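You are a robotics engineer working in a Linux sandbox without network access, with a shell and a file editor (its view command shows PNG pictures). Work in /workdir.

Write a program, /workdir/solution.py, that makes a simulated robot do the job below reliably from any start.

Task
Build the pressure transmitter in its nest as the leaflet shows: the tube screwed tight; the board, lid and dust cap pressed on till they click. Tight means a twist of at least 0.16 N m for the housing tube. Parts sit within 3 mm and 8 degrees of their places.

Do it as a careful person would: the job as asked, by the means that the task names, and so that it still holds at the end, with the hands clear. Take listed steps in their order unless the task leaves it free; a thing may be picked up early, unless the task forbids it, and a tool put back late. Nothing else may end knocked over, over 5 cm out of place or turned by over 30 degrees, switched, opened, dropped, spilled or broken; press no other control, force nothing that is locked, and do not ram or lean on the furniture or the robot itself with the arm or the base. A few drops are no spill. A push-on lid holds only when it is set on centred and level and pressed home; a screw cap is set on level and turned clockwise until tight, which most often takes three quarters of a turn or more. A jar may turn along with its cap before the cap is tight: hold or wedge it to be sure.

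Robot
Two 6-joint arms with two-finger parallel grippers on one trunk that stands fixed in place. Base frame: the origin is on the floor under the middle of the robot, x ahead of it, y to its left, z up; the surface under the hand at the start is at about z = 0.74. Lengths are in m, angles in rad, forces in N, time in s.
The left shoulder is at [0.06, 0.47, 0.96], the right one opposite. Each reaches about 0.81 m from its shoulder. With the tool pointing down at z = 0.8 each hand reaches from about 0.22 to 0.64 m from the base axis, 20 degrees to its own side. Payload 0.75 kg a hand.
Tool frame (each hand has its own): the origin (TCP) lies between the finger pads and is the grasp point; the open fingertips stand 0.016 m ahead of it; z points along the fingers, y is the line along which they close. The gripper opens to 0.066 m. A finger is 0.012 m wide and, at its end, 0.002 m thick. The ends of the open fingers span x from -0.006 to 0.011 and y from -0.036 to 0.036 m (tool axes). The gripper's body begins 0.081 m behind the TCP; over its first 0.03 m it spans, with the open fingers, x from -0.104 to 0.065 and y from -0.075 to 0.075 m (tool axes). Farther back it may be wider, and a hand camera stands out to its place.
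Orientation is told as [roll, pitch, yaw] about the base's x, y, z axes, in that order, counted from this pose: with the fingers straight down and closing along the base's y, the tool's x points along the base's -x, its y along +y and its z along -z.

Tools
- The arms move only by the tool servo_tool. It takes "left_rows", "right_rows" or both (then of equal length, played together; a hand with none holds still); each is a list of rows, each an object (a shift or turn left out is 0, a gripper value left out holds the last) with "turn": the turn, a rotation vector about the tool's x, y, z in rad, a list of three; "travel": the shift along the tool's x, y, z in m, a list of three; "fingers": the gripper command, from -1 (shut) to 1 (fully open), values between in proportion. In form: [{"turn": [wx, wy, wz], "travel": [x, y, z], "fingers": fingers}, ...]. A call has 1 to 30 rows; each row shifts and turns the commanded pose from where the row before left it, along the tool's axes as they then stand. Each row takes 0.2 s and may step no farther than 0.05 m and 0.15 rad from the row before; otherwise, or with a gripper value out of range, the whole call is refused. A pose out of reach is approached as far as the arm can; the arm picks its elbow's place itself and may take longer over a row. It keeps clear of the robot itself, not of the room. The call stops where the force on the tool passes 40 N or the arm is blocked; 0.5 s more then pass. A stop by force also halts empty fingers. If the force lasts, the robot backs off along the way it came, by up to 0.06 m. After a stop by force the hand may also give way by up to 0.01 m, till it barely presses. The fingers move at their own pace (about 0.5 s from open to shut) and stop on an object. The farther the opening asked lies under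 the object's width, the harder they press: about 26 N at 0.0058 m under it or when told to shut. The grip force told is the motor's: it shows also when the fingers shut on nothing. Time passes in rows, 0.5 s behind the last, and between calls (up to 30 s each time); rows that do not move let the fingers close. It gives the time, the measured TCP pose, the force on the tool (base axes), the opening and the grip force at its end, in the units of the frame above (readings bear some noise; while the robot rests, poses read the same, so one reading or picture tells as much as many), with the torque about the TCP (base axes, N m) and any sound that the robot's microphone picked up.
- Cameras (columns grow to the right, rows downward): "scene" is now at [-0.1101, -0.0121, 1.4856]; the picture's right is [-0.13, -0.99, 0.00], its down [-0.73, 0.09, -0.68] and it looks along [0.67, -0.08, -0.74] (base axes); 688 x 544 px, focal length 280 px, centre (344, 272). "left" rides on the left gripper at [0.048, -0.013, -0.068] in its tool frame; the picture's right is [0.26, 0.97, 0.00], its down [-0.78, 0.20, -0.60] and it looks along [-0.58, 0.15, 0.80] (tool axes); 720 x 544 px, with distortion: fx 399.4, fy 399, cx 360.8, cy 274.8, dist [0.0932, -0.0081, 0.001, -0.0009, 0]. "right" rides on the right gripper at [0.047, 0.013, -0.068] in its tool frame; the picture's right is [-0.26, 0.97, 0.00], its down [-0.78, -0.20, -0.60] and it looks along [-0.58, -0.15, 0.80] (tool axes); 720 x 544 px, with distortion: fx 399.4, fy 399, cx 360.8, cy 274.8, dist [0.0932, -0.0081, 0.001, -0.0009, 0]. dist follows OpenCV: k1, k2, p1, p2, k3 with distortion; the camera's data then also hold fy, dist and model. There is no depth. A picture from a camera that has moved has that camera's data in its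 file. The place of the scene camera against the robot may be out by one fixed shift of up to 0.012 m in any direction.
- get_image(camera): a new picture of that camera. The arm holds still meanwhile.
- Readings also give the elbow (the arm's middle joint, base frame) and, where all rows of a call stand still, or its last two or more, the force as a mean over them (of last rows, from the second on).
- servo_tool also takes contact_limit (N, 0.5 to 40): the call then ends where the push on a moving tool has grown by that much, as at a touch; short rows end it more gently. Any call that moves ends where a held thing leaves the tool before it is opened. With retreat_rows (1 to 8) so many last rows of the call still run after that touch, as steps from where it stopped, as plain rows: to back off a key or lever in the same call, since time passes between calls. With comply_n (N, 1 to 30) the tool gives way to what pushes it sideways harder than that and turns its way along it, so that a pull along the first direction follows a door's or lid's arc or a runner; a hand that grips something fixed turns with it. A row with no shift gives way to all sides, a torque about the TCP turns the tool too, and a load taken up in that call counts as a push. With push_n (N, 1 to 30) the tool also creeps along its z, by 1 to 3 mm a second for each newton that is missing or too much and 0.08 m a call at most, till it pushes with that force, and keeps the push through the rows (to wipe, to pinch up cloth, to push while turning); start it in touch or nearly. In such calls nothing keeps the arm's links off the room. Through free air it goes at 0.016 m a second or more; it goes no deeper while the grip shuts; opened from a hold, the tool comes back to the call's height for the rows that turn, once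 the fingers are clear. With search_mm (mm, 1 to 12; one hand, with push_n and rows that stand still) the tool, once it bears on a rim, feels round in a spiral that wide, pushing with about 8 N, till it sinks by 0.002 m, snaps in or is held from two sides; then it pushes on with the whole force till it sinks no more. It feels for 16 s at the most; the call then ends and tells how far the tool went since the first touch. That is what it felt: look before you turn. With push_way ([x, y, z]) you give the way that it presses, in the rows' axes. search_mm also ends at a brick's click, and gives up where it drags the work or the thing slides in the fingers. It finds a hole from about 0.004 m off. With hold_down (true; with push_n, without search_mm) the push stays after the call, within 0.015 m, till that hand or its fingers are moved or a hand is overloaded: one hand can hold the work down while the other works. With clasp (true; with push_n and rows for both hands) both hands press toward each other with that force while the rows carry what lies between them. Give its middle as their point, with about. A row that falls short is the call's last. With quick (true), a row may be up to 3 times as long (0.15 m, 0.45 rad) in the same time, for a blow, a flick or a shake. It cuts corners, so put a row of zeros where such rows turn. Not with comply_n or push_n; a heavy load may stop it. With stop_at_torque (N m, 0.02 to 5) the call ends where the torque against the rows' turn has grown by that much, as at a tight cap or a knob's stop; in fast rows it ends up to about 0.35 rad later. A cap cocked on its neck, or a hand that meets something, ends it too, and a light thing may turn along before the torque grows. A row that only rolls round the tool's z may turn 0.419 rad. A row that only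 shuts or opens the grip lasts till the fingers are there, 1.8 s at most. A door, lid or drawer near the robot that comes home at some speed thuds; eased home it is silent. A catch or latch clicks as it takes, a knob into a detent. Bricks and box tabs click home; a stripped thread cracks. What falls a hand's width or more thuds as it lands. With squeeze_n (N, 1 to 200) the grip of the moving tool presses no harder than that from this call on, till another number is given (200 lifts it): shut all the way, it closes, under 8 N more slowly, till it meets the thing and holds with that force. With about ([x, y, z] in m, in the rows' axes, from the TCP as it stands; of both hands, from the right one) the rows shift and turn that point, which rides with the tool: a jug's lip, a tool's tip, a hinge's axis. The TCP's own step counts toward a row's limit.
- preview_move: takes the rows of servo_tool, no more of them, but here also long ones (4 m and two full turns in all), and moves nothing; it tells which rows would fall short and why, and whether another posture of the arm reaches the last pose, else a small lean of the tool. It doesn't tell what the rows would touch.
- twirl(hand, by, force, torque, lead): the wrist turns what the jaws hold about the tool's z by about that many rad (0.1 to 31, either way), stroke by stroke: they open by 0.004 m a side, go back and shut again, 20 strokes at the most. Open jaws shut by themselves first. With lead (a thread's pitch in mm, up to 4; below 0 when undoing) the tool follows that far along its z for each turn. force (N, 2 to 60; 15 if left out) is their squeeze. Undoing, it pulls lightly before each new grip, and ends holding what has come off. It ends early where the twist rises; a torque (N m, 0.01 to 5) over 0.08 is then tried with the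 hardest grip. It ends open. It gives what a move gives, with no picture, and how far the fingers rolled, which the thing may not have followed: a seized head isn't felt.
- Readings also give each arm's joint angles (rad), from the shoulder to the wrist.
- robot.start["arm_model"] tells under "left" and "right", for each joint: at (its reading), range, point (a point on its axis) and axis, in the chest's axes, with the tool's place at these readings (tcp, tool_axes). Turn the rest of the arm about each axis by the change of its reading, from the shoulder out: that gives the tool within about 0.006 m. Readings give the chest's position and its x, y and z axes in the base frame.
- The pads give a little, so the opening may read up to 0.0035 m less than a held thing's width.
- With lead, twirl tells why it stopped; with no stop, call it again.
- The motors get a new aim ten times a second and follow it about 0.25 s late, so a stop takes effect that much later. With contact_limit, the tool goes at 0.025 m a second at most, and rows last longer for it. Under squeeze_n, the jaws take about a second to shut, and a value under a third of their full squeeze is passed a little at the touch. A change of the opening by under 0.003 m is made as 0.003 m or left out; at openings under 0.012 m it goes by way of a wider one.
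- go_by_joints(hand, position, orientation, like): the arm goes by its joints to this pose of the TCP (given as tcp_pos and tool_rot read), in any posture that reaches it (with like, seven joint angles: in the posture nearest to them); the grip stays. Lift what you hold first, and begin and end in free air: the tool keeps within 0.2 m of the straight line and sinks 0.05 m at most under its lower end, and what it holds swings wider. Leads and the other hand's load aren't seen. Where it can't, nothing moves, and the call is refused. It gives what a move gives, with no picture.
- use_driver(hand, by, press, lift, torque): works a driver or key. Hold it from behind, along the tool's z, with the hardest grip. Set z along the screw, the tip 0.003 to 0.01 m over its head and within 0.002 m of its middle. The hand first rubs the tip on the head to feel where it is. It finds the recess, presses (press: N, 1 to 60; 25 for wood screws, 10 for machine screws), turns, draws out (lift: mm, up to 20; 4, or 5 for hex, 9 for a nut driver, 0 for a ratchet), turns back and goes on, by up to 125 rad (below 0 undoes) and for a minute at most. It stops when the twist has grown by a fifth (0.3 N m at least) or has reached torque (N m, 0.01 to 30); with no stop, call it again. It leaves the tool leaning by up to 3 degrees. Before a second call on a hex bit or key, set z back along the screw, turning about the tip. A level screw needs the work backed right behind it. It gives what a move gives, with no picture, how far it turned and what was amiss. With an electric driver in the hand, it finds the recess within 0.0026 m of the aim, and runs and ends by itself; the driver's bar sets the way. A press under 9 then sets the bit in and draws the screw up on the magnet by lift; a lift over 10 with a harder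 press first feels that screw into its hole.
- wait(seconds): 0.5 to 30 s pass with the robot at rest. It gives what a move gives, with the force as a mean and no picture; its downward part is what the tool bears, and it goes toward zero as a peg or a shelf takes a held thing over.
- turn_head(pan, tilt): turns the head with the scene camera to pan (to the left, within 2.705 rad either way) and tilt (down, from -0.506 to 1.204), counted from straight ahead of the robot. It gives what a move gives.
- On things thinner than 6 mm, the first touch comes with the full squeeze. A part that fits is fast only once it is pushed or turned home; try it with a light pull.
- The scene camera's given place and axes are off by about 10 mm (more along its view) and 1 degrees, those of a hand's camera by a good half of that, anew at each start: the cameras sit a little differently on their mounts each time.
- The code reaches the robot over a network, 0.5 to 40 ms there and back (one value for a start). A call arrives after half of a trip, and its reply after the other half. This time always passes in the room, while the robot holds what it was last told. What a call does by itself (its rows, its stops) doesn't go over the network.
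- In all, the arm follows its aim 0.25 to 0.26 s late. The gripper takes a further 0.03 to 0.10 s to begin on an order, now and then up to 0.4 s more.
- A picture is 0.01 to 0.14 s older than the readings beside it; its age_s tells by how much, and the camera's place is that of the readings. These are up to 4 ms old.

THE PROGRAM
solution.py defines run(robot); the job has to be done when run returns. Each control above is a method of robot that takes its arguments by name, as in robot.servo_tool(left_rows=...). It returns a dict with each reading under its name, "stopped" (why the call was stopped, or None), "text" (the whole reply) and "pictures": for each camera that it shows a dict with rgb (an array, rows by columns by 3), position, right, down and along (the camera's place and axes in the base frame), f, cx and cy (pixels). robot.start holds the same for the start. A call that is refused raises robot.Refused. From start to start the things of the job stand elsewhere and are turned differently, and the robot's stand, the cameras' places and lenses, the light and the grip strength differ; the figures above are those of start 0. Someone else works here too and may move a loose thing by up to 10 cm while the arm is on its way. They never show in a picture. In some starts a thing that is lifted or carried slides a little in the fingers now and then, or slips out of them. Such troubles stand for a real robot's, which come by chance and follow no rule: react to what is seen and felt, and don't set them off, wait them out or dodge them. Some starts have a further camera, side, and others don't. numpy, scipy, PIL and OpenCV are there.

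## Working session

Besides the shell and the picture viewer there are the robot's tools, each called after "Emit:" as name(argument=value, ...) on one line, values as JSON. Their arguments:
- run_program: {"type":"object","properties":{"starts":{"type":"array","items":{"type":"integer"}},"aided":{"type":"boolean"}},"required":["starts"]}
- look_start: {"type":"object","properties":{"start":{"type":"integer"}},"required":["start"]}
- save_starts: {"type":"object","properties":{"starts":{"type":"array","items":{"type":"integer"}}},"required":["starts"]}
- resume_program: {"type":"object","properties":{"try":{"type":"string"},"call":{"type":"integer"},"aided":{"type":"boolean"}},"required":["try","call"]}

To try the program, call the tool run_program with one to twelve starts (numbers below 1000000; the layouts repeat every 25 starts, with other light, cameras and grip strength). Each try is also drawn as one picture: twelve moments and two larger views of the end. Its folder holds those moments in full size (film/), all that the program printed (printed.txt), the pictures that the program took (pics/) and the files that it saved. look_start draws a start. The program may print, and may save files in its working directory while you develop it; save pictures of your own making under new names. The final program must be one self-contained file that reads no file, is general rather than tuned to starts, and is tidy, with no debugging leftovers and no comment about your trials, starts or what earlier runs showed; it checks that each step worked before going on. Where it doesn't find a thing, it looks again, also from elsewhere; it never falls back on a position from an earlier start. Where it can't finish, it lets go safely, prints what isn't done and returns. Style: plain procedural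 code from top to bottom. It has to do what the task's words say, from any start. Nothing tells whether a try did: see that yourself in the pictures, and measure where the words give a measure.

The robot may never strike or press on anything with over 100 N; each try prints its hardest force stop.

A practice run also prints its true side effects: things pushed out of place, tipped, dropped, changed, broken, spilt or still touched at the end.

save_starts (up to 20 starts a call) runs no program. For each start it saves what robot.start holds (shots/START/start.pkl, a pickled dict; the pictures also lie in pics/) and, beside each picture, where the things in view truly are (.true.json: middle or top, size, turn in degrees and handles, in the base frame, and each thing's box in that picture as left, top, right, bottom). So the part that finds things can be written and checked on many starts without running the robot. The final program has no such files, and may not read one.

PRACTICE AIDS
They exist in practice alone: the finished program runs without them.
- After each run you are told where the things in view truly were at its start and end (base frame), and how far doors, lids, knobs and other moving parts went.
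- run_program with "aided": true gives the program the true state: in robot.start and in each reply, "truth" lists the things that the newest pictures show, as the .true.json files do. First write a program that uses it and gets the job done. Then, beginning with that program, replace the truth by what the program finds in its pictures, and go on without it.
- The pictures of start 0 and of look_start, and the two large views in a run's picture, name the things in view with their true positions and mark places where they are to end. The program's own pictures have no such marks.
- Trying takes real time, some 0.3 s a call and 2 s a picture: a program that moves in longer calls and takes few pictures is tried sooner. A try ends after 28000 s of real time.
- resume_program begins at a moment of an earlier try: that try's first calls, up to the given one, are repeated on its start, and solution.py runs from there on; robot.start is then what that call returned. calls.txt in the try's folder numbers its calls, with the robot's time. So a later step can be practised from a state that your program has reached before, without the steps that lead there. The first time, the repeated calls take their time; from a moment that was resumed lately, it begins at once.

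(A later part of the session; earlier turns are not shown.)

```bash
cd /workdir && cat src/50_calib.py src/60_find.py
```

```text
# ---------------------------------------------------------------- calibration
# The errors of an arm: 6 joint offsets, 6 sags per metre of lever, and 6 for the camera's seat on the gripper.

ERROR_SPREAD = np.array([0.02, 0.03, 0.03, 0.05, 0.05, 0.08, 1e-6, 0.015, 0.015, 0.01, 0.02, 1e-6,
                         0.005, 0.005, 0.007, 0.012, 0.012, 0.012])
FIXED = [1e-3] * 6


def whitener(covariance, floor):
    """The matrix that turns a miss into standard deviations; the floor (mm, degrees) adds to the covariance."""
    return np.linalg.inv(np.linalg.cholesky(covariance + np.diag(np.repeat([floor[0] * MM, floor[1] * DEG], 3) ** 2)))


def seat_camera(hand, views):
    """Finds the camera's seat on the gripper from the fingertips in its pictures."""
    share = np.linspace(0, 1, 14)[:, None, None]
    edge = (TIP_EDGES[:, 0] + share * (TIP_EDGES[:, 1] - TIP_EDGES[:, 0])).reshape(-1, 3)
    way = np.tile(TIP_EDGES[:, 1] - TIP_EDGES[:, 0], (len(share), 1))
    way /= np.linalg.norm(way, axis=1)[:, None]
    views = [SimpleNamespace(**vars(v)) for v in views]
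    for view in views:
        tips = finger_poses(np.eye(4), view.width)
        view.points = np.vstack([apply(tip, edge) for tip in tips])
        view.ways = np.vstack([way @ tip[:3, :3].T for tip in tips])
    view, guesses = views[0], []
    for depth, roll in itertools.product(np.arange(-16, 17, 4) * MM, (-DEG, 0, DEG)):
        view.pose = state.mount[hand] @ nudge([0, 0, depth, 0, 0, roll])
        pixel_shift, score = best_shift(view, *edge_pixels(view, view.points, view.ways), 69, 3)
        guesses.append((score, np.r_[-pixel_shift / view.focal * (0.088 - depth), depth, 0, 0, roll]))
    change = max(guesses, key=lambda guess: guess[0])[1]
    prior = np.diag(ERROR_SPREAD[12:] ** -2)
    for reach in (10, 8, 6, 4, 3, 2, 2):
        normal, pull, found = prior.copy(), -prior @ change, []
        for view in views:
            view.pose = state.mount[hand] @ nudge(change)
            keep = in_picture(view, pixels_of(view, view.points))
            pixels, across = edge_pixels(view, view.points[keep], view.ways[keep])
            offset, clear = snap(view, pixels, across, reach)
            rates = -edge_rates(view, view.points[keep], across, view.pose)
            weight = clear / (1 + (offset / (0.2 * reach + 0.1)) ** 2)
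            normal += rates.T @ (rates * weight[:, None])
            pull += rates.T @ (weight * offset)
            found.append(np.mean((clear > 0.1) & (np.abs(offset) < 1)))
        change = change + np.linalg.solve(normal, pull)
    if np.mean(found) < 0.85:
        return False
    state.seat[hand] = change, whitener(np.linalg.inv(normal), (0.2, 0.05))
    state.errors[hand][12:] = change
    return True


def recalibrate():
    """Solves for the errors of both arms and the nest's pose from all sightings of the nest."""
    def nest_of(values):
        return shift(*values[36:39]) @ spin(values[39])

    def misses(values):
        errors = dict(zip(HANDS, values[:36].reshape(2, 18)))
        out = [errors[hand] / ERROR_SPREAD for hand in HANDS] + [[(values[38] - BENCH) / MM]]
        out += [white @ (errors[hand][12:] - change) for hand, (change, white) in state.seat.items()]
        for view in state.sightings:
            camera = camera_pose(view.hand, view.joints, errors[view.hand])
            out.append(view.white @ change_of(inverse(nest_of(values) @ view.seen_from) @ camera))
        return np.concatenate(out)

    nest = state.things["nest"]
    start = np.r_[state.errors["left"], state.errors["right"], nest[:3, 3], yaw_of(nest)]
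    values = least_squares(misses, start, x_scale=np.r_[ERROR_SPREAD, ERROR_SPREAD, [0.01] * 4], loss="soft_l1",
                           f_scale=3, max_nfev=8).x
    state.errors = dict(zip(HANDS, values[:36].reshape(2, 18)))
    state.things["nest"] = nest_of(values)


def place_camera(view, reaches):
    """Notes in a view from where it saw the nest. Tells whether the nest's edges were found."""
    nest = unknown("nest", state.things["nest"], FIXED)
    camera = fit([view], [nest], reaches, camera_spread=(15, 5))[0]
    view.seen_from, view.white = inverse(nest.pose) @ camera.pose, whitener(camera.covariance, (0.2, 0.04))
    return nest.support > 0.45 and nest.count > 150


def sight_nest(view):
    """Finds the nest in a picture and adds that to the calibration."""
    nest = state.things["nest"]
    score, seen = spot(view, "nest", nest[:3, 3], np.array([0.07, 0.07]), 2 * MM, [0])[0]
    seen = seen @ spin(np.pi * (abs(wrap(yaw_of(seen) - yaw_of(nest))) > np.pi / 2))
    view.pose, view.fingers = nest @ inverse(aligned(view, "nest", seen)[1]) @ view.pose, []
    if score < 0.4 or not place_camera(view, (12, 12, 10, 8, 8, 5, 4, 3, 2, 2)):
        return False
    del view.masks, view.slopes
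    state.sightings.append(view)
    recalibrate()
    return True


def calibrate(hand):
    """Looks at the fingertips, then at the nest from several sides."""
    views = []
    for width in (0.03, OPEN):
        set_fingers(hand, width)
        views.append(look(hand))
    seated = seat_camera(hand, views)
    count = 0
    for wish in ((0.2, 0, 0, 0), (0.13, 25, 0, 0), (0.11, 5, 40, 0), (0.09, -10, 0, 0), (0.11, 5, -40, 0),
                 (0.11, 25, -25, 50), (0.11, 25, 25, -50), (0.16, 10, 20, 0), (0.16, 10, -20, 0)):
        if count < 7 and go_to_see(hand, apply(state.things["nest"], [0, 0, 0.02]), *wish, floor=CLUTTER):
            view = look(hand)
            seated = seated or seat_camera(hand, [view] + views)
            count += sight_nest(view)
    park(hand)
    if count < 4 or not seated:
        raise Stuck(f"the {hand} arm could not be calibrated on the nest")


def refine_calibration():
    """Reads all pictures of the nest again, starting from where the calibration puts their cameras."""
    for reach in (4, 3, 2, 2):
        for view in state.sightings:
            view.pose = camera_pose(view.hand, view.joints)
            place_camera(view, (reach, reach))
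        recalibrate()

# ---------------------------------------------------------------- finding the loose things

LOOSE = ("holder", "carrier", "cap", "lid", "cell", "tube", "port")
ON_HOLDER = {"gasket": shift(10 * MM, 0, 30 * MM), "board": shift(45 * MM, 0, 22.2 * MM)}


def things_but(*names):
    return [(name, pose) for name, pose in state.things.items() if name not in names]


def on_bench(name):
    return apply(state.things[name], SHAPES[name].corners)[:, 2].min() < BENCH + 5 * MM


def at_rest(name, pose, slide, swivel):
    """The unknown pose of a resting thing. It may slide and swivel, and roll about its axis if it leans."""
    axes = frame(turn([0, 0, np.arctan2(pose[1, 2], pose[0, 2])]), middle_of(name, pose))
    rolls, turns = leaning(pose) and name in PERIOD, leaning(pose) or name in PERIOD
    return unknown(name, pose, (slide, slide, 1, swivel if rolls else 0.6, 0.6, swivel if turns else 0.01), axes)


def ring_line(view, pose, height):
    """How clearly a line runs round the tube at a height; where that is hidden, the value of plain steel."""
    angles, eye = np.arange(0, 360, 4) * DEG, view.pose[:3, 3]
    outward = np.c_[np.cos(angles), np.sin(angles), 0 * angles]
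    ring = apply(pose, 20.4 * MM * outward + height * UP)
    seen = ((outward @ pose[:3, :3].T) * (eye - ring)).sum(1) > 0.3 * np.linalg.norm(eye - ring, axis=1)
    for name, place in [("finger", finger) for finger in view.fingers] + things_but("tube"):
        seen &= ~hidden(name, place, eye, ring, 3 * MM)
    seen &= in_picture(view, pixels_of(view, ring))
    if seen.sum() < 8:
        return 0.007
    pixels = pixels_of(view, ring[seen, None] + np.arange(-4, 4.1, 0.4)[:, None] * MM * pose[:3, 2])
    light = np.log(cv2.remap(view.image, pixels.astype(np.float32), None, cv2.INTER_LINEAR).mean(2) + 10)
    return np.abs(light[:, 3:-3] - (light[:, :-6] + light[:, 6:]) / 2).mean(0).max()


def is_real(view, body):
    """Whether enough of a fitted body shows. The tube mirrors the mat, but has to show its collar at the right end."""
    if body.count < 25 or height_at(state.furniture, middle_of(body.name, body.pose)) > 0.12:
        return False
    if body.name == "tube":
        return body.support > 0.42 and ring_line(view, body.pose, 11.7 * MM) > 2 * ring_line(view, body.pose, 68.3 * MM)
    return body.support > 0.55


def recognise(view, name, place, reach=0.045):
    """The fitted body of a thing that rests near a place, or None."""
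    spotted = spot(view, name, place, np.array([reach, reach]), (1 + (name == "holder")) * MM, RESTS[name])
    guesses, bodies, others = [], [], things_but(name)
    for score, pose in [pair for pair in spotted if pair[0] > max(0.1, spotted[0][0] - 0.45)]:
        rolls = (-20, 0, 20) if name == "port" and lean_of(pose) > 2 else (0,)
        guesses += [(score, *aligned(view, name, pose @ spin(roll * DEG), (0,), 32, others)) for roll in rolls]
    for score, _, pose in sorted(guesses, key=lambda guess: -guess[1] - 0.1 * guess[0])[:12]:
        turns = (-8, -4, 0, 4, 8) if name in PERIOD or leaning(pose) else (0,)
        body = at_rest(name, aligned(view, name, pose, turns, 12, others)[1], 6, 8)
        fit([view], [body], (5, 4, 3, 2, 2), others)
        if is_real(view, body):
            bodies.append((body.support + 0.2 * score + 0.12 * np.log(body.count), body))
    return max(bodies, key=lambda pair: pair[0], default=(0, None))[1]


def in_sight(hand, name, pose):
    """A test of tool poses: whether the camera would see a thing past the others."""
    points = apply(pose, SHAPES[name].corners[::5])

    def sees(tool):
        eye = (tool @ state.mount[hand])[:3, 3]
        return np.any([hidden(other, place, eye, points) for other, place in things_but(name, *ON_HOLDER)], 0).mean() < 0.15
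    return sees


def nearer_hand(point):
    return min(HANDS, key=lambda hand: np.linalg.norm(point - SHOULDER[hand]) + 9 * (hand in state.held))


def examine(name, rough, wish=(0.09, 0, 0)):
    """Looks closely at the place where a thing seems to be. If it is there, notes its pose and returns the view."""
    point = middle_of(name, rough)
    hand = nearer_hand(point)
    park(OTHER[hand])
    if not (go_to_see(hand, point, *wish, floor=CLUTTER, sees=in_sight(hand, name, rough))
            or go_to_see(hand, point, *wish, floor=CLUTTER)):
        return None
    view = look(hand)
    riders = [n for n in ON_HOLDER if name == "holder" and n in state.on_holder]
    for rider in riders:
        state.things.pop(rider, None)
    body = recognise(view, name, point)
    if body:
        state.things[name] = body.pose
    for rider in riders if name in state.things else ():
        state.things[rider] = state.things[name] @ ON_HOLDER[rider]
    return body and view


def candidates(view, name):
    """The places at which the scene camera may be seeing a thing, the likeliest first."""
    found = []
    for score, pose in spot_in_scene(view, name, RESTS[name]):
        if score > 0.2 and all(np.linalg.norm(middle_of(name, pose) - middle_of(name, p)) > 0.04 for p in found):
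            found.append(pose)
    return found[:3]


def find(name):
    """Searches the bench for a thing: with the scene camera first, then with the hands' cameras, patch by patch."""
    last = state.things.pop(name, None)
    park(*HANDS)
    places = candidates(survey(), name) + [last] * (last is not None)
    for wish in ((0.09, 0, 0), (0.09, -10, 40), (0.09, 10, -40)):
        for pose in places:
            if view := examine(name, pose, wish):
                return view
    for x, y in itertools.product((0.55, 0.35), (0.0, 0.2, -0.2, 0.4, -0.4)):
        point = np.array([x, y, BENCH])
        hand = nearer_hand(point)
        park(OTHER[hand])
        if go_to_see(hand, point, 0.2, -10, floor=CLUTTER):
            score, pose = spot(look(hand), name, point, np.array([0.14, 0.14]), 2 * MM, RESTS[name])[0]
            if score > 0.3 and (view := examine(name, pose)):
                return view
    raise Stuck(f"the {name} was not found")


def take_stock():
    view = survey()
    for name in LOOSE:
        for pose in candidates(view, name)[:1]:
            state.things[name] = pose
    for name in sorted(LOOSE, key=lambda n: (n != "holder", -middle_of(n)[1] if n in state.things else 9)):
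        if name not in state.things or not examine(name, state.things[name]):
            find(name)


def check_bench():
    """Makes sure by the scene camera that the loose things are still where they were, and follows any that is not."""
    park(*HANDS)
    view = survey()
    for name in [name for name in LOOSE if name not in state.built]:
        lean = min(RESTS[name], key=lambda rest: abs(rest * DEG - lean_of(state.things[name])))
        score = spot(view, name, middle_of(name), np.array([0.018, 0.018]), 3 * MM, [lean])[0][0]
        if score < 0.3 and on_bench(name) and not examine(name, state.things[name]):
            find(name)
```

```bash
cd /workdir && cat src/70_plan.py src/80_handle.py
```

```text
# ---------------------------------------------------------------- choosing grips

def part(base, rise, entry, near, height, width, stop=0.0, squeeze=200, weight=0.0, clicks=False):
    return SimpleNamespace(base=base, rise=rise * MM, entry=entry * MM, near=near * MM, height=height * MM,
                           width=width * MM, stop=stop * MM, squeeze=squeeze, weight=weight, clicks=clicks)


# In the leaflet's order. Each part sits on its base, its foot this much higher (rise), and is clear of the stack when
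# lifted by its entry. It is gripped at a height, across a width, and lowered to so far above its seat (stop); the stack
# guides it once it is near that.
PARTS = {
    "port": part("nest", rise=10.5, entry=25, near=5, height=28, width=41, weight=2.5),
    "gasket": part("port", rise=44.1, entry=8, near=2.5, height=2.2, width=22, stop=2, squeeze=3),
    "cell": part("port", rise=48.8, entry=4, near=2, height=5, width=26),
    "carrier": part("cell", rise=7, entry=7, near=3, height=4.5, width=32),
    "board": part("carrier", rise=11, entry=14, near=4.5, height=25, width=1.6, clicks=True),
    "tube": part("port", rise=34.2, entry=71, near=2.5, height=46, width=40, stop=4.5, weight=2.0),
    "lid": part("tube", rise=73.1, entry=7, near=4, height=10.5, width=40, clicks=True),
    "cap": part("lid", rise=17, entry=12, near=4.5, height=6, width=17.5, squeeze=15, clicks=True),
}
GAP = 11 * MM
GRIP = np.dtype([("tool", float, (4, 4)), ("width", float), ("cost", float)])


def seat_of(name):
    """Where a part belongs: upright on the axis of its base, and turned like the nest (the board like its carrier)."""
    base = state.things[PARTS[name].base]
    yaw = yaw_of(state.things["nest"])
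    if name == "board":
        yaw += wrap(yaw_of(base) - yaw, np.pi)
    return shift(*apply(base, [0, 0, PARTS[name].rise])) @ spin(yaw)


def seats_of(name):
    """The seat with each turn about its axis that the part may have."""
    step = 360 if name == "board" else PERIOD.get(name, 15)
    return np.array([seat_of(name) @ spin(angle * DEG) for angle in range(0, 360, step)])


def pinches(name, lying, azimuth, slant):
    """The ways to pinch a part from a direction: a point of the tool, its place on the part, the width and a cost.

    The fingers should reach well round a part that lies, and stay above the foot of one that stands. The flat gasket
    is taken with the lower corner of the fingertips. The carrier can also be taken by its posts.
    """
    height, width, cost = PARTS[name].height, PARTS[name].width, 0
    if name == "gasket":
        corner = PINCH + MM * np.array([np.clip(slant / 4, -5, 5), 0, 1.6])
        return [(corner, -1.3 * MM * UP, width, 0), (corner, 0 * UP, width, 3)]
    if name == "port" and azimuth % 60 == 0:
        width, cost = 47.4 * MM, 0.7
    ways = []
    for depth, more in ((0.3 * width, 0), (0.15 * width, 3)) if lying else ((0, 0),):
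        tips = 5 * MM * abs(np.sin(slant * DEG)) + (1.8 * MM + depth) * np.cos(slant * DEG)
        ways.append((PINCH - depth * UP, max(height, tips + 0.8 * MM) * UP, width, cost + more))
    if name == "carrier" and azimuth % 180 == 90:
        ways.append((PINCH, 18 * MM * UP, 29.4 * MM, 3))
    if name == "carrier" and azimuth % 180 == 0:
        ways += [(PINCH, MM * np.array([x, 0, 18]), 7.9 * MM, 5) for x in (-12.1, 12.1)]
    return ways


@functools.cache
def grips_of(name, lying):
    """The grips in which the fingers can hold a part, with the tool's pose in the part's frame."""
    grips = []
    for azimuth, slant in itertools.product(range(0, 360, {"board": 180, "port": 30}.get(name, 15)), range(-180, 180, 6)):
        for point, place, width, cost in pinches(name, lying, azimuth, slant):
            tool = slanted(azimuth * DEG, slant * DEG, place) @ shift(*-point)
            if apply(inverse(tool), SHAPES[name].corners)[:, 2].min() > -0.058:
                grips.append((tool, width, cost))
    return np.array(grips, GRIP)


def strain(hand, poses):
    """How awkward tool poses are for an arm; without bounds if it cannot take them."""
    joints = solve_joints(hand, poses) - state.errors[hand][:6]
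    spare = np.minimum(joints - LOWEST, HIGHEST - joints)
    slant = np.arccos(np.clip(-poses[..., 2, 2], -1, 1))
    cost = ((slant / 0.5) ** 2 + (joints[..., 3] / 0.9) ** 2 + (joints[..., 5] / 1.5) ** 2
            + (np.maximum(1.2 - joints[..., 2], 0) / 0.35) ** 2 + (np.maximum(0.3 - spare, 0) ** 2).sum(-1) * 20)
    return np.where((spare > 0.04).all(-1) & (slant < 70 * DEG), cost, np.inf)


def grip_costs(hand, name, poses, grips, lift=0.03):
    """What each grip costs on a part in each pose: the arm's strain, there and higher up, and any lack of room."""
    tools = poses[:, None] @ grips["tool"]
    cost = np.where((np.abs(tools[..., 2, 1]) < 0.55) & (tools[..., 2, 2] < 0), (tools[..., 2, 1] / 0.2) ** 2, np.inf)
    able = np.isfinite(cost)
    if able.any():
        cost[able] += (strain(hand, tools[able]) + strain(hand, shift(z=lift) @ tools[able])) / 2
    widths = np.broadcast_to(grips["width"], cost.shape)
    heights, least = height_map((name, *state.built)), (-0.7 if name == "gasket" else 0.3) * MM
    for width in np.unique(widths[np.isfinite(cost)]):
        able = np.isfinite(cost) & (widths == width)
        fingers = finger_points(width, width + GAP)
        near, far = (headroom(heights, tools[able], fingers, margin) for margin in (2 * MM, 6 * MM))
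        body = headroom(height_map((name,)), tools[able], BODY_POINTS, 8 * MM)
        cost[able] += np.where((near > least) & (body > 5 * MM), 0, np.inf) + 1.5 * (far < least - MM)
    return cost


def skewed(name, pose, skew):
    return about(middle_of(name, pose), spin(skew)) @ pose


def plan_move(name, start, goals, lift, onward=0.0, skew=0.0):
    """The cheapest way to take a part from a pose to one of the goals, each of which may have an onward cost.

    With a skew, the fingers come down askew and turn the part by that much as they shut.
    """
    start = skewed(name, start, skew)
    grips, best = grips_of(name, leaning(start)), SimpleNamespace(cost=np.inf)
    for hand in HANDS:
        costs = grips["cost"] + grip_costs(hand, name, start[None], grips)[0]
        able = np.isfinite(costs)
        if able.any():
            costs = costs[able] + 1.3 * grip_costs(hand, name, goals, grips[able], lift) + np.reshape(onward, (-1, 1))
            goal, grip = np.unravel_index(costs.argmin(), costs.shape)
            if costs[goal, grip] < best.cost:
                best = SimpleNamespace(cost=costs[goal, grip], name=name, hand=hand, grip=grips[able][grip],
                                       goal=goals[goal], skew=skew, relay=False)
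    return best


def free_rests(name, lean):
    """Poses of a part on places of the mat with room around them: one in the middle and one on each side."""
    room = cv2.distanceTransform((height_map((name,)) == 0).astype(np.uint8), cv2.DIST_L2, 5) * CELL
    places = np.array(list(itertools.product(np.arange(0.28, 0.5, 0.01), np.arange(-0.4, 0.4, 0.01), [BENCH])))
    room = height_at(room, places) - SHAPES[name].radius
    best = [(np.minimum(room, 0.05) - 0.15 * np.linalg.norm(places - (0.38, y, BENCH), axis=1)).argmax()
            for y in (0, 0.2, -0.2)]
    return np.array([resting(name, lean, yaw * DEG, place) for place in places[best] for yaw in range(0, 360, 30)])


@contextlib.contextmanager
def foreseen(name):
    """For a while, takes the parts before this one to stand in the nest already."""
    things, built = state.things, state.built
    state.things, state.built = dict(things), list(PARTS)[:list(PARTS).index(name)]
    for earlier in state.built[len(built):]:
        state.things[earlier] = seat_of(earlier)
    yield
    state.things, state.built = things, built


def plan_seating(name, start):
    return plan_move(name, start, seats_of(name), PARTS[name].entry + 0.014)


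def plan_relay(name):
    """The best move of a part to a free place on the mat, counting what it will cost to seat it from there.

    A part that has fallen over may have to be laid another way round before it can be stood up, or be let go while
    it still leans a little.
    """
    start, rests = state.things[name], free_rests(name, RESTS[name][0])
    with foreseen(name):
        onward = [min(plan_seating(name, rest).cost, 40) for rest in rests]
    move = plan_move(name, start, rests, 0.03, onward)
    for lean in [30] * (name == "carrier") + RESTS[name][1:]:
        if move.cost > 40 and lean < lean_of(start) / DEG + 10:
            more = free_rests(name, lean)
            onward += [5 + plan_move(name, rest, rests, 0.03, onward).cost for rest in more]
            rests = np.r_[rests, more]
            move = plan_move(name, start, rests, 0.03, onward)
    for skew in (-20, 20):
        if np.isinf(move.cost) and leaning(start):
            move = plan_move(name, start, rests, 0.03, onward, skew * DEG)
    move.relay = True
    return move


def hemmed_in(name):
    """Whether the stack will have grown in the way of nearly every grip on a part when its turn comes."""
    def count():
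        grips = grips_of(name, leaning(state.things[name]))
        return sum((grip_costs(hand, name, state.things[name][None], grips) < 20).sum() for hand in HANDS)

    now = count()
    with foreseen(name):
        return count() < min(8, now / 2)


def plan(name):
    """The next move toward seating a part.

    It goes to its seat or, where that is awkward, to a better place on the mat. Later parts that the stack would hem
    in, and any that leave no room for the fingers, are set aside first.
    """
    later = [other for other in list(PARTS)[list(PARTS).index(name) + 1:]
             if other in LOOSE and state.relays.count(other) < 2]
    for other in later:
        if hemmed_in(other) and np.isfinite((move := plan_relay(other)).cost):
            return move
    move = plan_seating(name, state.things[name])
    if move.cost > 12 and name != "board" and (relay := plan_relay(name)).cost + 3 < move.cost:
        move = relay
    for other in sorted(later, key=lambda other: np.linalg.norm(middle_of(other) - middle_of(name))):
        if np.isinf(move.cost) and np.linalg.norm(middle_of(other) - middle_of(name)) < 0.12:
            move = plan_relay(other)
    if np.isinf(move.cost):
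        raise Stuck(f"no grip was found on the {name}")
    return move

# ---------------------------------------------------------------- picking up and setting down

def nearest_turn(name, goal, pose):
    """The goal, turned about its axis as near to a pose as the part's symmetry allows."""
    turned = change_of(inverse(goal) @ pose)[5]
    return goal @ spin(turned - (wrap(turned, PERIOD[name] * DEG) if name in PERIOD else 0))


def top_of(name):
    return apply(state.things[name], SHAPES[name].corners)[:, 2].max()


def resight(view, name):
    """Measures a resting part again from close by. Tells whether it is still there."""
    if name in state.on_holder:
        holder = sought([view], unknown("holder", state.things["holder"], (3, 3, 2, 0.4, 0.4, 2)), things_but("holder"))
        if holder.support < 0.5:
            return False
        state.things["holder"] = holder.pose
        for rider in state.on_holder:
            state.things[rider] = holder.pose @ ON_HOLDER[rider]
        body = unknown(name, state.things[name], (0.7, 0.7, 0.3, 1, 1, 1.5))
        fit([view], [body], (4, 3, 2, 2), things_but(name))
    else:
        pose = state.things[name]
        if on_bench(name):
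            pose = shift(z=BENCH - apply(pose, SHAPES[name].corners)[:, 2].min()) @ pose
        pose = aligned(view, name, pose, (0,), 16, things_but(name))[1]
        body = sought([view], at_rest(name, pose, 2, 3), things_but(name))
    if body.support < 0.35 or body.count < 30:
        return False
    state.things[name] = body.pose
    return True


def holds(hand):
    return hand in state.held and abs(opening(hand) - state.gripped[hand]) < max(2.5 * MM, 0.25 * state.gripped[hand])


def check_hold(hand):
    if not holds(hand):
        raise Lost


def held_pose(hand):
    return tool_pose(hand) @ state.held[hand][1]


def pick(move):
    """Measures a part from above and from close by, takes it with the move's grip and lifts it."""
    def around():
        return skewed(name, state.things[name], move.skew) @ move.grip["tool"]

    def above():
        return shift(z=top_of(name) + 12 * MM - apply(around(), PINCH)[2]) @ around()

    def clear(tool, width):
        return reachable(hand, tool) and headroom(heights, tool, hand_points(width), 5 * MM) > 4 * MM

    hand, name, width = move.hand, move.name, move.grip["width"]
    heights, wide, ready = height_map((name,)), min(OPEN, width + 0.036), OPEN if move.skew else width + GAP
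    wide = wide if clear(above(), wide) else ready
    start = next((tool for tool in (above() @ shift(z=-0.035), shift(z=0.02) @ above()) if clear(tool, wide)), above())
    park(OTHER[hand])
    set_fingers(hand, wide)
    if not (travel(hand, start) and resight(look(hand), name)
            and glide(hand, above(), 0.01) and resight(look(hand), name)):
        raise Lost
    set_fingers(hand, ready)
    if not (settle(hand, above()) and glide(hand, shift(z=2 * MM) @ around(), 0.008)
            and settle(hand, around(), within=0.5 * MM)):
        raise Lost
    set_fingers(hand, 0, PARTS[name].squeeze)
    if not -4.5 * MM < opening(hand) - width < 2 * MM:
        raise Lost
    tool = tool_pose(hand)
    in_tool = inverse(tool) @ skewed(name, state.things.pop(name), move.skew)
    in_tool[1, 3] -= apply(in_tool, [0, 0, PARTS[name].height])[1]
    state.held[hand], state.gripped[hand] = (name, in_tool), opening(hand)
    state.on_holder.discard(name)
    glide(hand, shift(z=0.03) @ tool, 0.006)
    check_hold(hand)


def carry(hand, pose):
    if not travel(hand, pose @ inverse(state.held[hand][1])):
        raise Stuck(f"there is no free way for the {state.held[hand][0]}")
    check_hold(hand)


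def lower(hand, goal, near):
    """Lowers the held part along the upright through a goal pose till it is there, or is held up near it, or clicks.

    Where it is held up higher, it is pushed lightly and moved round in a spiral. Returns the height that is left.
    """
    name, in_tool = state.held[hand]
    foot, tool = in_tool[:3, 3], goal @ inverse(in_tool)
    left = lowest = -miss_of(hand, tool, foot)[2]
    clicks, stalls, known = state.clicks, 0, state.lag_change[hand]
    while left > -1.5 * MM * (PARTS[name].stop == 0) + 0.4 * MM and state.clicks == clicks:
        if stalls >= (3 if left < near else 13):
            break
        aside = np.interp(stalls, (2, 3, 12), (0, 0.8 * MM, 2.5 * MM))
        step = shift(aside * np.cos(1.4 * stalls), aside * np.sin(1.4 * stalls), left - 2 * MM)
        if not inch(hand, step @ tool, foot, np.interp(stalls, (0, 1, 2, 12), (0, 0, 2, 5)), stalls == 0):
            break
        left = -miss_of(hand, tool, foot)[2]
        if left < lowest - 0.5 * MM:
            lowest, stalls, known = left, 0, state.lag_change[hand]
        else:
            stalls += 1
            if stalls == 2:
                state.lag_change[hand] = known
    check_hold(hand)
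    return left


def let_go(hand):
    """Opens the fingers and draws them up, clear of what they held."""
    name, lift = None, 0.04
    if hand in state.held:
        name = state.held[hand][0]
        state.things[name] = held_pose(hand)
        lift = max(top_of(name) + 15 * MM - apply(tool_pose(hand), PINCH)[2], 0.02)
        del state.held[hand]
    set_fingers(hand, min(OPEN, opening(hand) + GAP))
    glide(hand, raised(hand, tool_pose(hand), lift), 0.008)


def set_down(hand, goal):
    carry(hand, shift(z=0.03) @ goal)
    glide(hand, shift(z=8 * MM) @ goal @ inverse(state.held[hand][1]), 0.008)
    lower(hand, shift(z=-3 * MM) @ goal, 9 * MM)
    bear(hand, 0.5)
    state.relays.append(state.held[hand][0])
    let_go(hand)
```

```bash
cd /workdir && cat src/82_insert.py src/85_screw.py src/90_run.py; cat harness.py build.py; ls runs | tail -20
```

```text
# ---------------------------------------------------------------- building the stack

def watch(worker, point):
    """Brings the other hand's camera to where it sees a point past the working hand."""
    hand, tool = OTHER[worker], tool_pose(worker)
    fingers = finger_poses(tool, opening(worker))
    points = point + block((-1, 1), (-1, 1), (-1, 0.3)) * 8 * MM
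    across = np.arctan2(tool[1, 0], tool[0, 0]) - bearing(hand, point)

    def sees(pose):
        eye = (pose @ state.mount[hand])[:3, 3]
        screens = [("finger", finger) for finger in fingers] + things_but("nest", *state.built)
        return np.any([hidden(name, place, eye, points) for name, place in screens], 0).mean() < 0.2

    swivel = np.clip(wrap(across, np.pi) / DEG, -15, 15)
    return (go_to_see(hand, point, 0.08, 32, swivel, floor=0.03, sees=sees)
            or go_to_see(hand, point, 0.08, 32, swivel, floor=0.03))


def fit_stack(views, body):
    """Fits a part together with the nest and the parts in it, which tie the cameras to each other."""
    shown = [name for name in state.built if name != body.name]
    stack = [unknown(name, state.things[name], (0.25, 0.25, 0.2, 0.01, 0.01, 1)) for name in shown]
    stack.append(unknown("nest", state.things["nest"], FIXED))
    around = things_but("nest", body.name, *shown)
    cameras = fit(views, stack, (6, 4, 3), around + [(body.name, body.pose)], (0.8, 0.25))
    views = [SimpleNamespace(**{**vars(view), "pose": camera.pose}) for view, camera in zip(views, cameras)]
    body = sought(views, body, things_but(body.name))
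    fit(views, [body] + stack, (3, 2, 2), around, (0.4, 0.12))
    for member in stack[:-1]:
        state.things[member.name] = member.pose
    return body


def gauge(hand):
    """Measures the held part against the stack with both cameras, and notes how it sits in the fingers."""
    name, in_tool = state.held[hand]
    views = [look(hand), look(OTHER[hand])]
    tool = views[0].tool
    axes = tool @ shift(*apply(in_tool, [0, 0, PARTS[name].height]))
    for spread in ((1.5, 0.5, 2, 1, 4, 1), (4, 1, 5, 3, 10, 3)):
        body = fit_stack(views, unknown(name, tool @ in_tool, spread, axes))
        if body.support > 0.45:
            state.held[hand] = name, inverse(tool) @ body.pose
            return True
    return False


def aim_of(hand, lift):
    """The pose that the held part is to have this far above its seat."""
    name = state.held[hand][0]
    return nearest_turn(name, shift(z=lift) @ seat_of(name), held_pose(hand))


def line_up(hand):
    """Holds the part just clear of the stack, correcting by the cameras till it hangs straight over its seat."""
    name, seen = state.held[hand][0], gauge(hand)
    for _ in range(4):
        in_tool = state.held[hand][1]
        settle(hand, aim_of(hand, PARTS[name].entry + 3 * MM) @ inverse(in_tool), in_tool[:3, 3])
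        check_hold(hand)
        seen = gauge(hand) or seen
        miss = change_of(inverse(aim_of(hand, 0)) @ held_pose(hand))
        if np.linalg.norm(miss[:2]) < 0.8 * MM and np.linalg.norm(miss[3:]) < 1.5 * DEG:
            break
    return seen


def press(hand, strongest):
    """Bears down harder and harder till something clicks or the fingers slide, steering against any drift."""
    clicks, start, joints = state.clicks, tool_pose(hand), read_joints(hand)
    rates = jacobian(hand, joints, apply(start, PINCH))
    aim = aim_for(hand, joints, np.array([0, 1, 0, 0, 0, 0]))
    for push in range(4, strongest + 1, 2):
        miss = miss_of(hand, start, PINCH)
        if state.clicks > clicks or miss[2] > 4 * MM or np.linalg.norm(miss[:2]) > 5 * MM:
            break
        aim += 0.7 * np.linalg.solve(rates, miss * [1, 1, 0, 1, 1, 1])
        if not play(hand, [aim + give(hand, joints, -push * UP)] * 3):
            break


def press_with_tips(hand, name):
    """Sets the shut fingertips on the top of a part and presses it home."""
    top = apply(state.things[name], [0, 0, SHAPES[name].corners[:, 2].max()])
    poses = np.array([slanted(bearing(hand, top), slant * DEG, top) @ shift(*-PINCH) @ shift(z=-1.5 * MM)
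                      for slant in range(0, 50, 4)])
    tool = poses[strain(hand, poses).argmin()]
    park(OTHER[hand])
    set_fingers(hand, 0)
    if travel(hand, shift(z=0.015) @ tool) and settle(hand, shift(z=3 * MM) @ tool):
        for depth in (-1, 0.5, 2):
            inch(hand, shift(z=-depth * MM) @ tool, PINCH, learn=False)
        press(hand, 32)
        bear(hand, 1)
    glide(hand, raised(hand, tool_pose(hand), 0.03), 0.008)


def insert(hand, goal):
    """Carries the held part over its seat, lines it up, lowers it and presses it if it has to click."""
    name, clicks = state.held[hand][0], state.clicks
    wanted = PARTS[name]
    carry(hand, shift(z=wanted.entry + 0.014) @ goal)
    if not watch(hand, goal[:3, 3] + min(0.06, wanted.entry + 5 * MM) * UP):
        raise Stuck(f"the other hand cannot watch the {name}")
    for _ in range(3):
        if not line_up(hand):
            break
        left = lower(hand, aim_of(hand, wanted.stop), wanted.near if wanted.clicks else 1.5 * MM)
        if left > wanted.near and gauge(hand):
            left = (held_pose(hand) - aim_of(hand, wanted.stop))[2, 3]
        if left < wanted.near or state.clicks > clicks:
            if wanted.clicks and state.clicks == clicks:
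                press(hand, round(0.8 * min(wanted.squeeze, 30)))
            if name != "gasket":
                bear(hand, 1)
            return let_go(hand)
        glide(hand, shift(z=wanted.entry + 6 * MM - left - wanted.stop) @ tool_pose(hand), 0.006)
    raise Lost


def inspect(name, rough):
    """Looks for a part on the stack with both cameras, and notes its pose if it is there."""
    state.things[name] = rough
    point = middle_of(name) - 0.015 * UP
    for hand in sorted(HANDS, key=lambda hand: np.linalg.norm(tool_pose(hand)[:3, 3] - point)):
        go_to_see(hand, point, 0.09, 30, floor=0.03)
    views = [look(hand) for hand in HANDS]
    for spread in ((1, 1, 2, 2, 2, 2), (4, 4, 5, 8, 8, 8)):
        body = fit_stack(views, unknown(name, rough, spread))
        if body.support > 0.45 and body.count > 40:
            state.things[name] = body.pose
            return True
    return False


def seated(name, lift=0.0):
    """Whether a part is on its seat, or this far above it."""
    miss = change_of(inverse(nearest_turn(name, shift(z=lift) @ seat_of(name), state.things[name])) @ state.things[name])
    slack = 1.8 if name == "gasket" else 1
    return (np.linalg.norm(miss[:2]) < 2.3 * MM * slack and abs(miss[2]) < 1.6 * MM * slack
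            and np.linalg.norm(miss[3:5]) < 4 * DEG * slack ** 2 and abs(miss[5]) < 4.5 * DEG)


def note_built(name):
    """Counts a part to the stack, upright and at the height of its seat."""
    pose = spin(yaw_of(state.things[name]))
    pose[:3, 3] = *middle_of(name)[:2], seat_of(name)[2, 3]
    state.things[name] = pose
    state.built.append(name)

# ---------------------------------------------------------------- screwing

TIGHT = 0.3


def plan_strokes():
    """The hand and the tool poses of one clockwise stroke about the tube's axis."""
    top, best = apply(seat_of("tube"), [0, 0, 0.066]), (np.inf, None, None)
    heights = height_map(("tube", *state.built))
    for hand, half, slant in itertools.product(HANDS, (70, 60, 45, 30), range(0, 50, 4)):
        poses = np.array([slanted(bearing(hand, top) + angle * DEG, slant * DEG, top) @ shift(*-PINCH)
                          for angle in range(half, -half - 1, -5)])
        cost = strain(hand, poses).mean() + 40 / half
        if cost < best[0] and headroom(heights, poses, hand_points(0.052), 10 * MM).min() > 5 * MM:
            best = cost, hand, poses
    if best[1] is None:
        raise Stuck("neither hand can turn the tube")
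    return best[1:]


def twist(hand):
    """The clockwise torque with which the wrist turns the fingers."""
    return np.dot(state.reply[hand + "_torque"], -tool_pose(hand)[:3, 2])


def is_tight(hand):
    """Twists at a standstill and tells whether the tube bears that."""
    for _ in range(4):
        before = tool_pose(hand)
        bear(hand, 4, 1.5 * TIGHT)
        if twist(hand) > TIGHT and abs(change_of(tool_pose(hand) @ inverse(before))[5]) < 2 * DEG:
            return True
    return False


def screw_tube():
    """Turns the tube stroke by stroke, bearing down on it, till it is tight."""
    hand, poses = plan_strokes()
    goals = [motor_joints(hand, pose) for pose in poses]
    aims = [aim_for(hand, goal, goal - last) + give(hand, goal, -3 * UP) for last, goal in zip(goals, goals[1:])]
    park(OTHER[hand])
    set_fingers(hand, 0.052)
    if not (travel(hand, raised(hand, poses[0], 0.035)) and glide(hand, poses[0], 0.008)):
        raise Stuck("there is no free way to the tube")
    tight = False
    for _ in range(int(6 * 72 / len(aims))):
        swing(hand, poses[0])
        settle(hand, poses[0], within=1.5 * MM, tries=5)
        set_fingers(hand, 0)
        if abs(opening(hand) - PARTS["tube"].width) > 4 * MM:
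            break
        tight = not play(hand, aims + aims[-1:], stop_at_torque=0.25) and is_tight(hand)
        if tight:
            bear(hand, 2)
            break
        set_fingers(hand, 0.052)
        turned = np.abs(np.array(goals) - read_joints(hand)).sum(1).argmin()
        follow(hand, goals[turned::-3] + goals[:1])
    let_go(hand)
    return tight

# ---------------------------------------------------------------- the job

def begin(robot):
    """Clears the scene camera's view, finds the nest and calibrates both arms on it."""
    vars(state).update(
        robot=robot, reply=robot.start, clicks=0, on_holder=set(ON_HOLDER), things={}, built=[], relays=[],
        held={}, gripped={}, aim={}, seat={}, sightings=[], scene_shift=np.zeros(3), errors={hand: np.zeros(18) for hand in HANDS},
        lag_change={hand: np.zeros((2, 6)) for hand in HANDS},
        mount={hand: inverse(read_pose(robot.start, hand)) @ view_of(robot.start["pictures"][hand]).pose
               for hand in HANDS})
    for hand in HANDS:
        state.aim[hand] = read_joints(hand)
        swing(hand, parking(hand))
    for pan, tilt in ((0, 0.95), (0.25, 0.85), (-0.25, 0.85)):
        robot.turn_head(pan=pan, tilt=tilt)
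        view = survey()
        score, rough = spot_in_scene(view, "nest", [0])[0]
        if score > 0.5:
            break
    else:
        raise Stuck("the nest was not found")
    state.things["nest"] = rough @ spin(np.pi * (np.sin(yaw_of(rough)) > 0))
    map_furniture(view)
    for hand in HANDS:
        calibrate(hand)
    refine_calibration()
    state.sightings.clear()
    state.scene_shift = (state.things["nest"] - rough)[:3, 3] * [1, 1, 0]
    map_furniture(survey())


def locate(name, last):
    """Finds a part that is not in the fingers: on the stack, on the holder, where it was last, or anywhere else."""
    if np.linalg.norm((last - seat_of(name))[:2, 3]) < 0.04:
        seat = nearest_turn(name, shift(z=PARTS[name].stop * (name == "tube")) @ seat_of(name), last)
        if inspect(name, seat):
            return
    state.things.pop(name, None)
    if name in ON_HOLDER:
        state.on_holder.add(name)
        if resight(examine("holder", state.things["holder"]) or find("holder"), name):
            return
        state.on_holder.discard(name)
        del state.things[name]
    if not examine(name, resting(name, RESTS[name][0], 0, middle_of(name, last))):
        find(name)


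def empty(hand):
    """Sets down what a hand still holds, on a free place of the mat or in its slot, and opens the hand."""
    if holds(hand):
        name, in_tool = state.held[hand]
        if name == "board":
            rests = np.array([state.things["holder"] @ ON_HOLDER[name] @ spin(angle) for angle in (0, np.pi)])
        else:
            rests = np.concatenate([free_rests(name, lean) for lean in RESTS[name][:2]])
        grip = np.array([(inverse(in_tool), opening(hand), 0)], GRIP)
        costs = np.minimum(grip_costs(hand, name, rests, grip)[:, 0], 99)
        costs += 0.01 * np.minimum(strain(hand, rests @ inverse(in_tool)), 99)
        park(OTHER[hand])
        for rest in rests[np.argsort(costs)[:3]]:
            with contextlib.suppress(Lost, Stuck):
                check_hold(hand)
                return set_down(hand, rest)
    let_go(hand)


def fasten(name, hand, clicks):
    """Finishes a part that is on the stack. Tells whether it is home."""
    if name == "tube":
        on_thread = seated(name, PARTS[name].stop) or seated(name, PARTS[name].stop / 2) or seated(name)
        return on_thread and screw_tube() and inspect(name, seat_of(name)) and seated(name)
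    if PARTS[name].clicks and (seated(name) or seated(name, 2.5 * MM)):
        for _ in range(2):
            if state.clicks == clicks:
                press_with_tips(hand, name)
                inspect(name, state.things[name])
        return state.clicks > clicks
    return seated(name)


def mount(name):
    """Brings a part onto the stack and checks it there; if it is lost or sits badly, it is taken up again."""
    for _ in range(12):
        check_bench()
        move, clicks = plan(name), state.clicks
        try:
            pick(move)
            (set_down if move.relay else insert)(move.hand, move.goal)
        except Lost:
            empty(move.hand)
        locate(move.name, state.things[move.name])
        if move.name == name and fasten(name, move.hand, clicks):
            return note_built(name)
    raise Stuck(f"the {name} would not go home")


def run(robot):
    try:
        begin(robot)
        take_stock()
        for name in PARTS:
            mount(name)
    except (Stuck, robot.Refused) as reason:
        print(f"Stopped: {reason}. Not done: {', '.join(name for name in PARTS if name not in state.built)}.")
        for hand in list(state.held):
            empty(hand)
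    park(*HANDS)
"""Development harness: logs replies for replay, draws fits, keeps checkpoints."""
import pickle, cv2, numpy as np, sys, time, os, zlib
np.set_printoptions(precision=2,suppress=True,linewidth=220)
class Logged:
    def __init__(s,robot,n=0):
        s.robot=robot;s.start=robot.start;s.Refused=robot.Refused;s.n=n;s.f=open('replies.pkl','wb');s.truth={}
        s.keep('start',{},robot.start)
    def keep(s,name,kw,r):
        if isinstance(r,dict) and 'pictures' in r and name not in('get_image','start'): r={k:v for k,v in r.items() if k!='pictures'}
        pickle.dump((name,kw,r,),s.f);s.f.flush()
        if isinstance(r,dict):
            t=r.get('truth') or []
            for x in (t['things'] if isinstance(t,dict) else t): s.truth[x['name']]=x
    def __getattr__(s,name):
        def call(**kw):
            s.n+=1
            try: r=getattr(s.robot,name)(**kw)
            except s.Refused as e:
                s.keep(name,kw,str(e));print('REFUSED',name,e);raise
            s.keep(name,kw,r)
            if isinstance(r,dict) and 'heard:' in r.get('text',''): log(s.n,'HEARD',r['text'].partition('heard:')[2].split('\n')[0])
            return r
        return call
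def load(path):
    out=[];f=open(path,'rb')
    while True:
        try: out.append(pickle.load(f))
        except EOFError: return out
class Replay:
    class Refused(Exception): pass
        s.log=load(path);s.start=s.log[0][2];s.i=0
    def __getattr__(s,name):
        def call(**kw):
            s.i+=1
            if s.i>=len(s.log): raise SystemExit('end of log')
            n,k,r=s.log[s.i]
            if n!=name: raise SystemExit(f'replay differs at {s.i}: {n} vs {name}')
            if isinstance(r,str): raise s.Refused(r)
            return r
        return call
def overlay(c,view,bodies,pose=None,screens=(),size=None,scale=1):
    from types import SimpleNamespace
    v=SimpleNamespace(**vars(view));v.pose=view.pose if pose is None else pose
    im=v.rgb[...,::-1].copy();x0=y0=0
    if size:
        m=c.pixels_of(v,c.middle_of(*bodies[0]));x0=int(np.clip(m[0]-size/2,0,im.shape[1]-size));y0=int(np.clip(m[1]-size/2,0,im.shape[0]-size));im=im[y0:y0+size,x0:x0+size]
    im=cv2.resize(im,None,fx=scale,fy=scale,interpolation=cv2.INTER_CUBIC)
    for i,(n,p) in enumerate(bodies):
        pts,ways=c.outline(v,n,p,[b for j,b in enumerate(bodies) if j!=i]+list(screens),4)
        if not len(pts): continue
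        px,ac=c.edge_pixels(v,pts,ways);off,cl=c.snap(v,px,ac,2)
        for q,o,k in zip(px,off,cl):
            q=((q-[x0,y0]+.5)*scale-.5).round().astype(int);cv2.circle(im,(int(q[0]),int(q[1])),1 if scale>1 else 0,(0,255,255) if k>.1 and abs(o)<1 else (255,0,255),-1)
    return im[::-1,::-1].copy()
def instrument(c):
    fit=c.fit;os.makedirs('fits',exist_ok=True)
    def drawn(views,bodies,*a,**k):
        cams=fit(views,bodies,*a,**k);drawn.n+=1
        if getattr(c.state,'quiet',False) or sys._getframe(1).f_code.co_name=='sought' or (sys._getframe(1).f_code.co_name=='fit_stack' and a[0][0]==6) or sys._getframe(1).f_code.co_name=='place_camera': return cams
        ims=[overlay(c,v,[(b.name,b.pose) for b in bodies],cam.pose,k.get('screens',()),320,2) for v,cam in zip(views,cams)]
        im=np.hstack(ims);cv2.putText(im,' '.join(f'{b.name} {b.support:.2f}/{b.count}' for b in bodies),(5,20),0,.6,(0,255,255),2)
        cv2.imwrite(f'fits/{c.state.robot.n:04d}_{drawn.n:03d}_{bodies[0].name}.jpg',im);return cams
    drawn.n=0;c.fit=drawn
    sought=c.sought
    def shown(views,body,screens):
        b=sought(views,body,screens);drawn.n+=1
        if sys._getframe(1).f_code.co_name!='fit_stack':
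            im=np.hstack([overlay(c,v,[(b.name,b.pose)],None,screens,320,2) for v in views]);cv2.putText(im,f'{b.name} {b.support:.2f}/{b.count}',(5,20),0,.6,(0,255,255),2)
            cv2.imwrite(f'fits/{c.state.robot.n:04d}_{drawn.n:03d}_{b.name}.jpg',im)
        return b
    c.sought=shown
def checkpoint(c,tag):
    d={k:v for k,v in vars(c.state).items() if k!='robot'};d['sightings']=[type(v)(**{k:x for k,x in vars(v).items() if k in('hand','joints','seen_from','white')}) for v in d['sightings']];d['reply']={k:v for k,v in d['reply'].items() if k!='pictures'}
    pickle.dump((c.state.robot.n,d),open(f'ck_{tag}.pkl','wb'));log(f'== checkpoint {tag} after call {c.state.robot.n}')
def restore(c,robot,path):
    n,d=pickle.load(open(path,'rb'));c.state.relays=[];vars(c.state).update(d);c.state.robot=Logged(robot,n)
NAMES={'pressure port':'port','sealing gasket':'gasket','measuring cell':'cell','board carrier':'carrier','circuit board':'board','housing tube':'tube','connector lid':'lid','dust cap':'cap','parts holder':'holder','transmitter leaflet':'leaflet'}
LOG=None
def log(*a):
    global LOG
    if LOG is None: LOG=open('log.txt','w')
    print(*a,file=LOG,flush=True)
def compare(c,truth,out=print):
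    for t in truth.values():
        n=NAMES.get(t['name'])
        if n in c.state.things:
            p=c.state.things[n];lean=np.degrees(c.lean_of(p));yaw=np.degrees(c.yaw_of(p) if lean<45 else np.arctan2(p[1,2],p[0,2]))
            per=360 if lean>45 else c.PERIOD.get(n,1e-9)
            out(f"{n:8s}",np.array(t['centre']),(c.middle_of(n)-t['centre'])*1000,'lean %.1f/%s'%(lean,t['tilt']),'dyaw %.1f'%c.wrap(yaw-t['yaw'],per))

def rel(c,nm,pose):
    return (c.change_of(c.inverse(c.nearest_turn(nm,c.seat_of(nm),pose))@pose)*1000).round(1)
def truth_of(c,nm):
    for k,t in c.state.robot.truth.items():
        if NAMES.get(k)==nm: return f"TRUE {(np.array(t['centre'])*1000).round().astype(int)} yaw {t['yaw']} tilt {t['tilt']}"
    return ''
def trace(c,*names):
    for n in names:
        def wrap(f,n):
            def g(*a,**k):
                st=c.state;h=a[0] if a and isinstance(a[0],str) and a[0] in c.HANDS else a[0].hand if n=='pick' else None;x='';n0=st.robot.n
                try: r=f(*a,**k)
                except (c.Lost,c.Stuck) as e:
                    log(st.robot.n,n,h or '','RAISED',repr(e),f'w{c.opening(h)*1000:.1f}' if h else '');raise
                if n=='settle': x=f"{st.robot.n-n0} calls {(c.miss_of(a[0],a[1],a[2] if len(a)>2 else c.PINCH)*1000).round(1)}"
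                if n=='inch': x=f"{(c.miss_of(a[0],a[1],a[2])*1000).round(1)} z{c.apply(c.tool_pose(h),a[2])[2]*1000:.1f} push {a[3] if len(a)>3 else 0:.0f} F{st.reply[h+'_wrist_force']} w{c.opening(h)*1000:.1f}"
                if n=='bear': x=f"{a[1:]} z{c.apply(c.tool_pose(h),c.PINCH)*1000} F{st.reply[h+'_wrist_force']} twist {c.twist(h):.2f} w{c.opening(h)*1000:.1f}"
                if n=='lower': x=f"{st.robot.n-n0} calls left {r*1000:.1f}";
                if n=='gauge':
                    nm=st.held[h][0];x=f"rel {rel(c,nm,c.held_pose(h))} intool {c.apply(st.held[h][1],[0,0,c.PARTS[nm].height])*1000} axis {(st.held[h][1][:3,2]*1000).round()} sup {st.support:.2f}"
                if n=='fit_stack': st.support=r.support;return r
                if n=='inspect': x=f"{a[0]} rel {rel(c,a[0],st.things[a[0]])} sup {st.support:.2f} {truth_of(c,a[0])}"
                if n=='set_fingers':
                    if a[1]>0: return r
                    x=f"-> {c.opening(h)*1000:.1f} {st.reply[h+'_gripper_force']}N"
                if n in('resight','examine','find'):
                    nm=a[1] if n=='resight' else a[0];x=f"{nm} {bool(r)} "+(f"{c.middle_of(nm)*1000} lean {np.degrees(c.lean_of(st.things[nm])):.0f} " if nm in st.things else '')+truth_of(c,nm)
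                if n=='plan': x=f"{r.name} cost {r.cost:.2f} {r.hand} relay {r.relay} q {c.solve_joints(r.hand,st.things[r.name]@r.grip['tool'])} {c.solve_joints(r.hand,r.goal@r.grip['tool'])} w{r.grip['width']*1000:.0f} skew {r.skew:.2f}"
                if n in('travel','glide','play') and r: return r
                if n=='play': x=st.reply['stopped'][:110]
                if n in('fasten','note_built'): x=a[0]
                log(st.robot.n,n,h or '',r if isinstance(r,(bool,np.bool_)) and n!='resight' else '',x)
                if n=='note_built': checkpoint(c,a[0])
                if n=='take_stock': compare(c,st.robot.truth,log);checkpoint(c,'stock')
                return r
            return g
        setattr(c,n,wrap(getattr(c,n),n))
ALL='inch settle bear lower gauge fit_stack inspect set_fingers resight examine find plan travel glide play watch pick line_up insert set_down empty press_with_tips is_tight screw_tube fasten note_built take_stock'.split()
def tv(c,r,name):
    r.get_image(camera='scene')
    for k,t in r.truth.items():
        if NAMES.get(k) in name: log('TRUTH',k,t['centre'],t['yaw'],t['tilt'],t.get('foot_top_z'))
import glob,sys
s=''.join(open(f).read() for f in sorted(glob.glob('/workdir/src/*.py')))
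open('/workdir/core.py','w').write(s.rstrip()+'\n')
039_start6
039_start8
040_start10
040_start11
040_start13
040_start15
040_start16
040_start17
041_start10
041_start11
041_start12
041_start13
041_start15
041_start9
042_start66
042_start67
042_start68
042_start69
042_start71
042_start72
```

```bash
cd /workdir && ls runs/042_start71 runs/042_start71/pics | head -50; cat runs/042_start71/calls.txt | cut -c1-150; cat runs/042_start71/printed.txt; cat jm.py; tail -15 full.py
```

```text
runs/042_start71:
calls.txt
film
film.png
pics
printed.txt
solution.py

runs/042_start71/pics:
000_left.json
000_left.png
000_right.json
000_right.png
000_scene.json
000_scene.png
004_scene.json
004_scene.png
006_left.json
006_left.png
008_left.json
008_left.png
011_left.json
011_left.png
013_left.json
013_left.png
016_left.json
016_left.png
018_left.json
018_left.png
021_left.json
021_left.png
023_left.json
023_left.png
026_left.json
026_left.png
028_left.json
028_left.png
031_left.json
031_left.png
1 1.9 s go_by_joints
2 3.7 s go_by_joints
3 4.8 s turn_head
4 4.8 s get_image
5 6.0 s servo_tool
6 6.0 s get_image
7 7.0 s servo_tool
8 7.0 s get_image
9 11.3 s servo_tool
10 11.3 s get_image
11 14.0 s servo_tool
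12 14.0 s get_image
13 17.1 s servo_tool
14 17.1 s get_image
15 20.2 s servo_tool
16 20.2 s get_image
17 23.3 s servo_tool
18 23.3 s get_image
19 26.2 s servo_tool
20 26.2 s get_image
21 31.9 s servo_tool
22 31.9 s get_image
23 35.3 s servo_tool
24 35.3 s get_image
25 38.3 s servo_tool
26 38.3 s get_image
27 41.9 s servo_tool
28 42.6 s go_by_joints
Stopped: the left arm could not be calibrated on the nest. Not done: port, gasket, cell, carrier, board, tube, lid, cap.
import sys,cv2,numpy as np
# jm.py cols scale files... -> v/a.png
cols,sc=int(sys.argv[1]),float(sys.argv[2]);ims=[]
for f in sys.argv[3:]:
    im=cv2.imread(f);im=cv2.resize(im,None,fx=sc,fy=sc,interpolation=cv2.INTER_AREA if sc<1 else cv2.INTER_CUBIC)
    cv2.putText(im,f.split('/')[-1][:-4],(5,im.shape[0]-6),0,0.45,(255,255,0),1);ims.append(im)
h=max(i.shape[0] for i in ims);w=max(i.shape[1] for i in ims)
ims=[cv2.copyMakeBorder(i,0,h-i.shape[0],0,w-i.shape[1],0) for i in ims]
while len(ims)%cols: ims.append(ims[0]*0)
cv2.imwrite('v/a.png',np.vstack([np.hstack(ims[i:i+cols]) for i in range(0,len(ims),cols)]))
import sys; sys.path.insert(0,'/workdir')
import core as c, harness as H, traceback, time, shutil
def run(robot):
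    shutil.copy('/workdir/core.py','core_used.py')
    r=H.Logged(robot);c.state.robot=r;t=time.time()
    H.instrument(c);H.trace(c,*H.ALL)
    try: c.run(r)
    except Exception: H.log(traceback.format_exc());traceback.print_exc()
    H.log('END',c.state.built,r.n,'calls',round(time.time()-t),'s; clock',c.state.reply['clock'])
```

```bash
cd /workdir && python3 jm.py 4 0.6 runs/042_start71/pics/004_scene.png runs/042_start71/pics/0{06,08,11,13,16,18,21,23,26,28,31}_left.png
```

```text
(no output)
```

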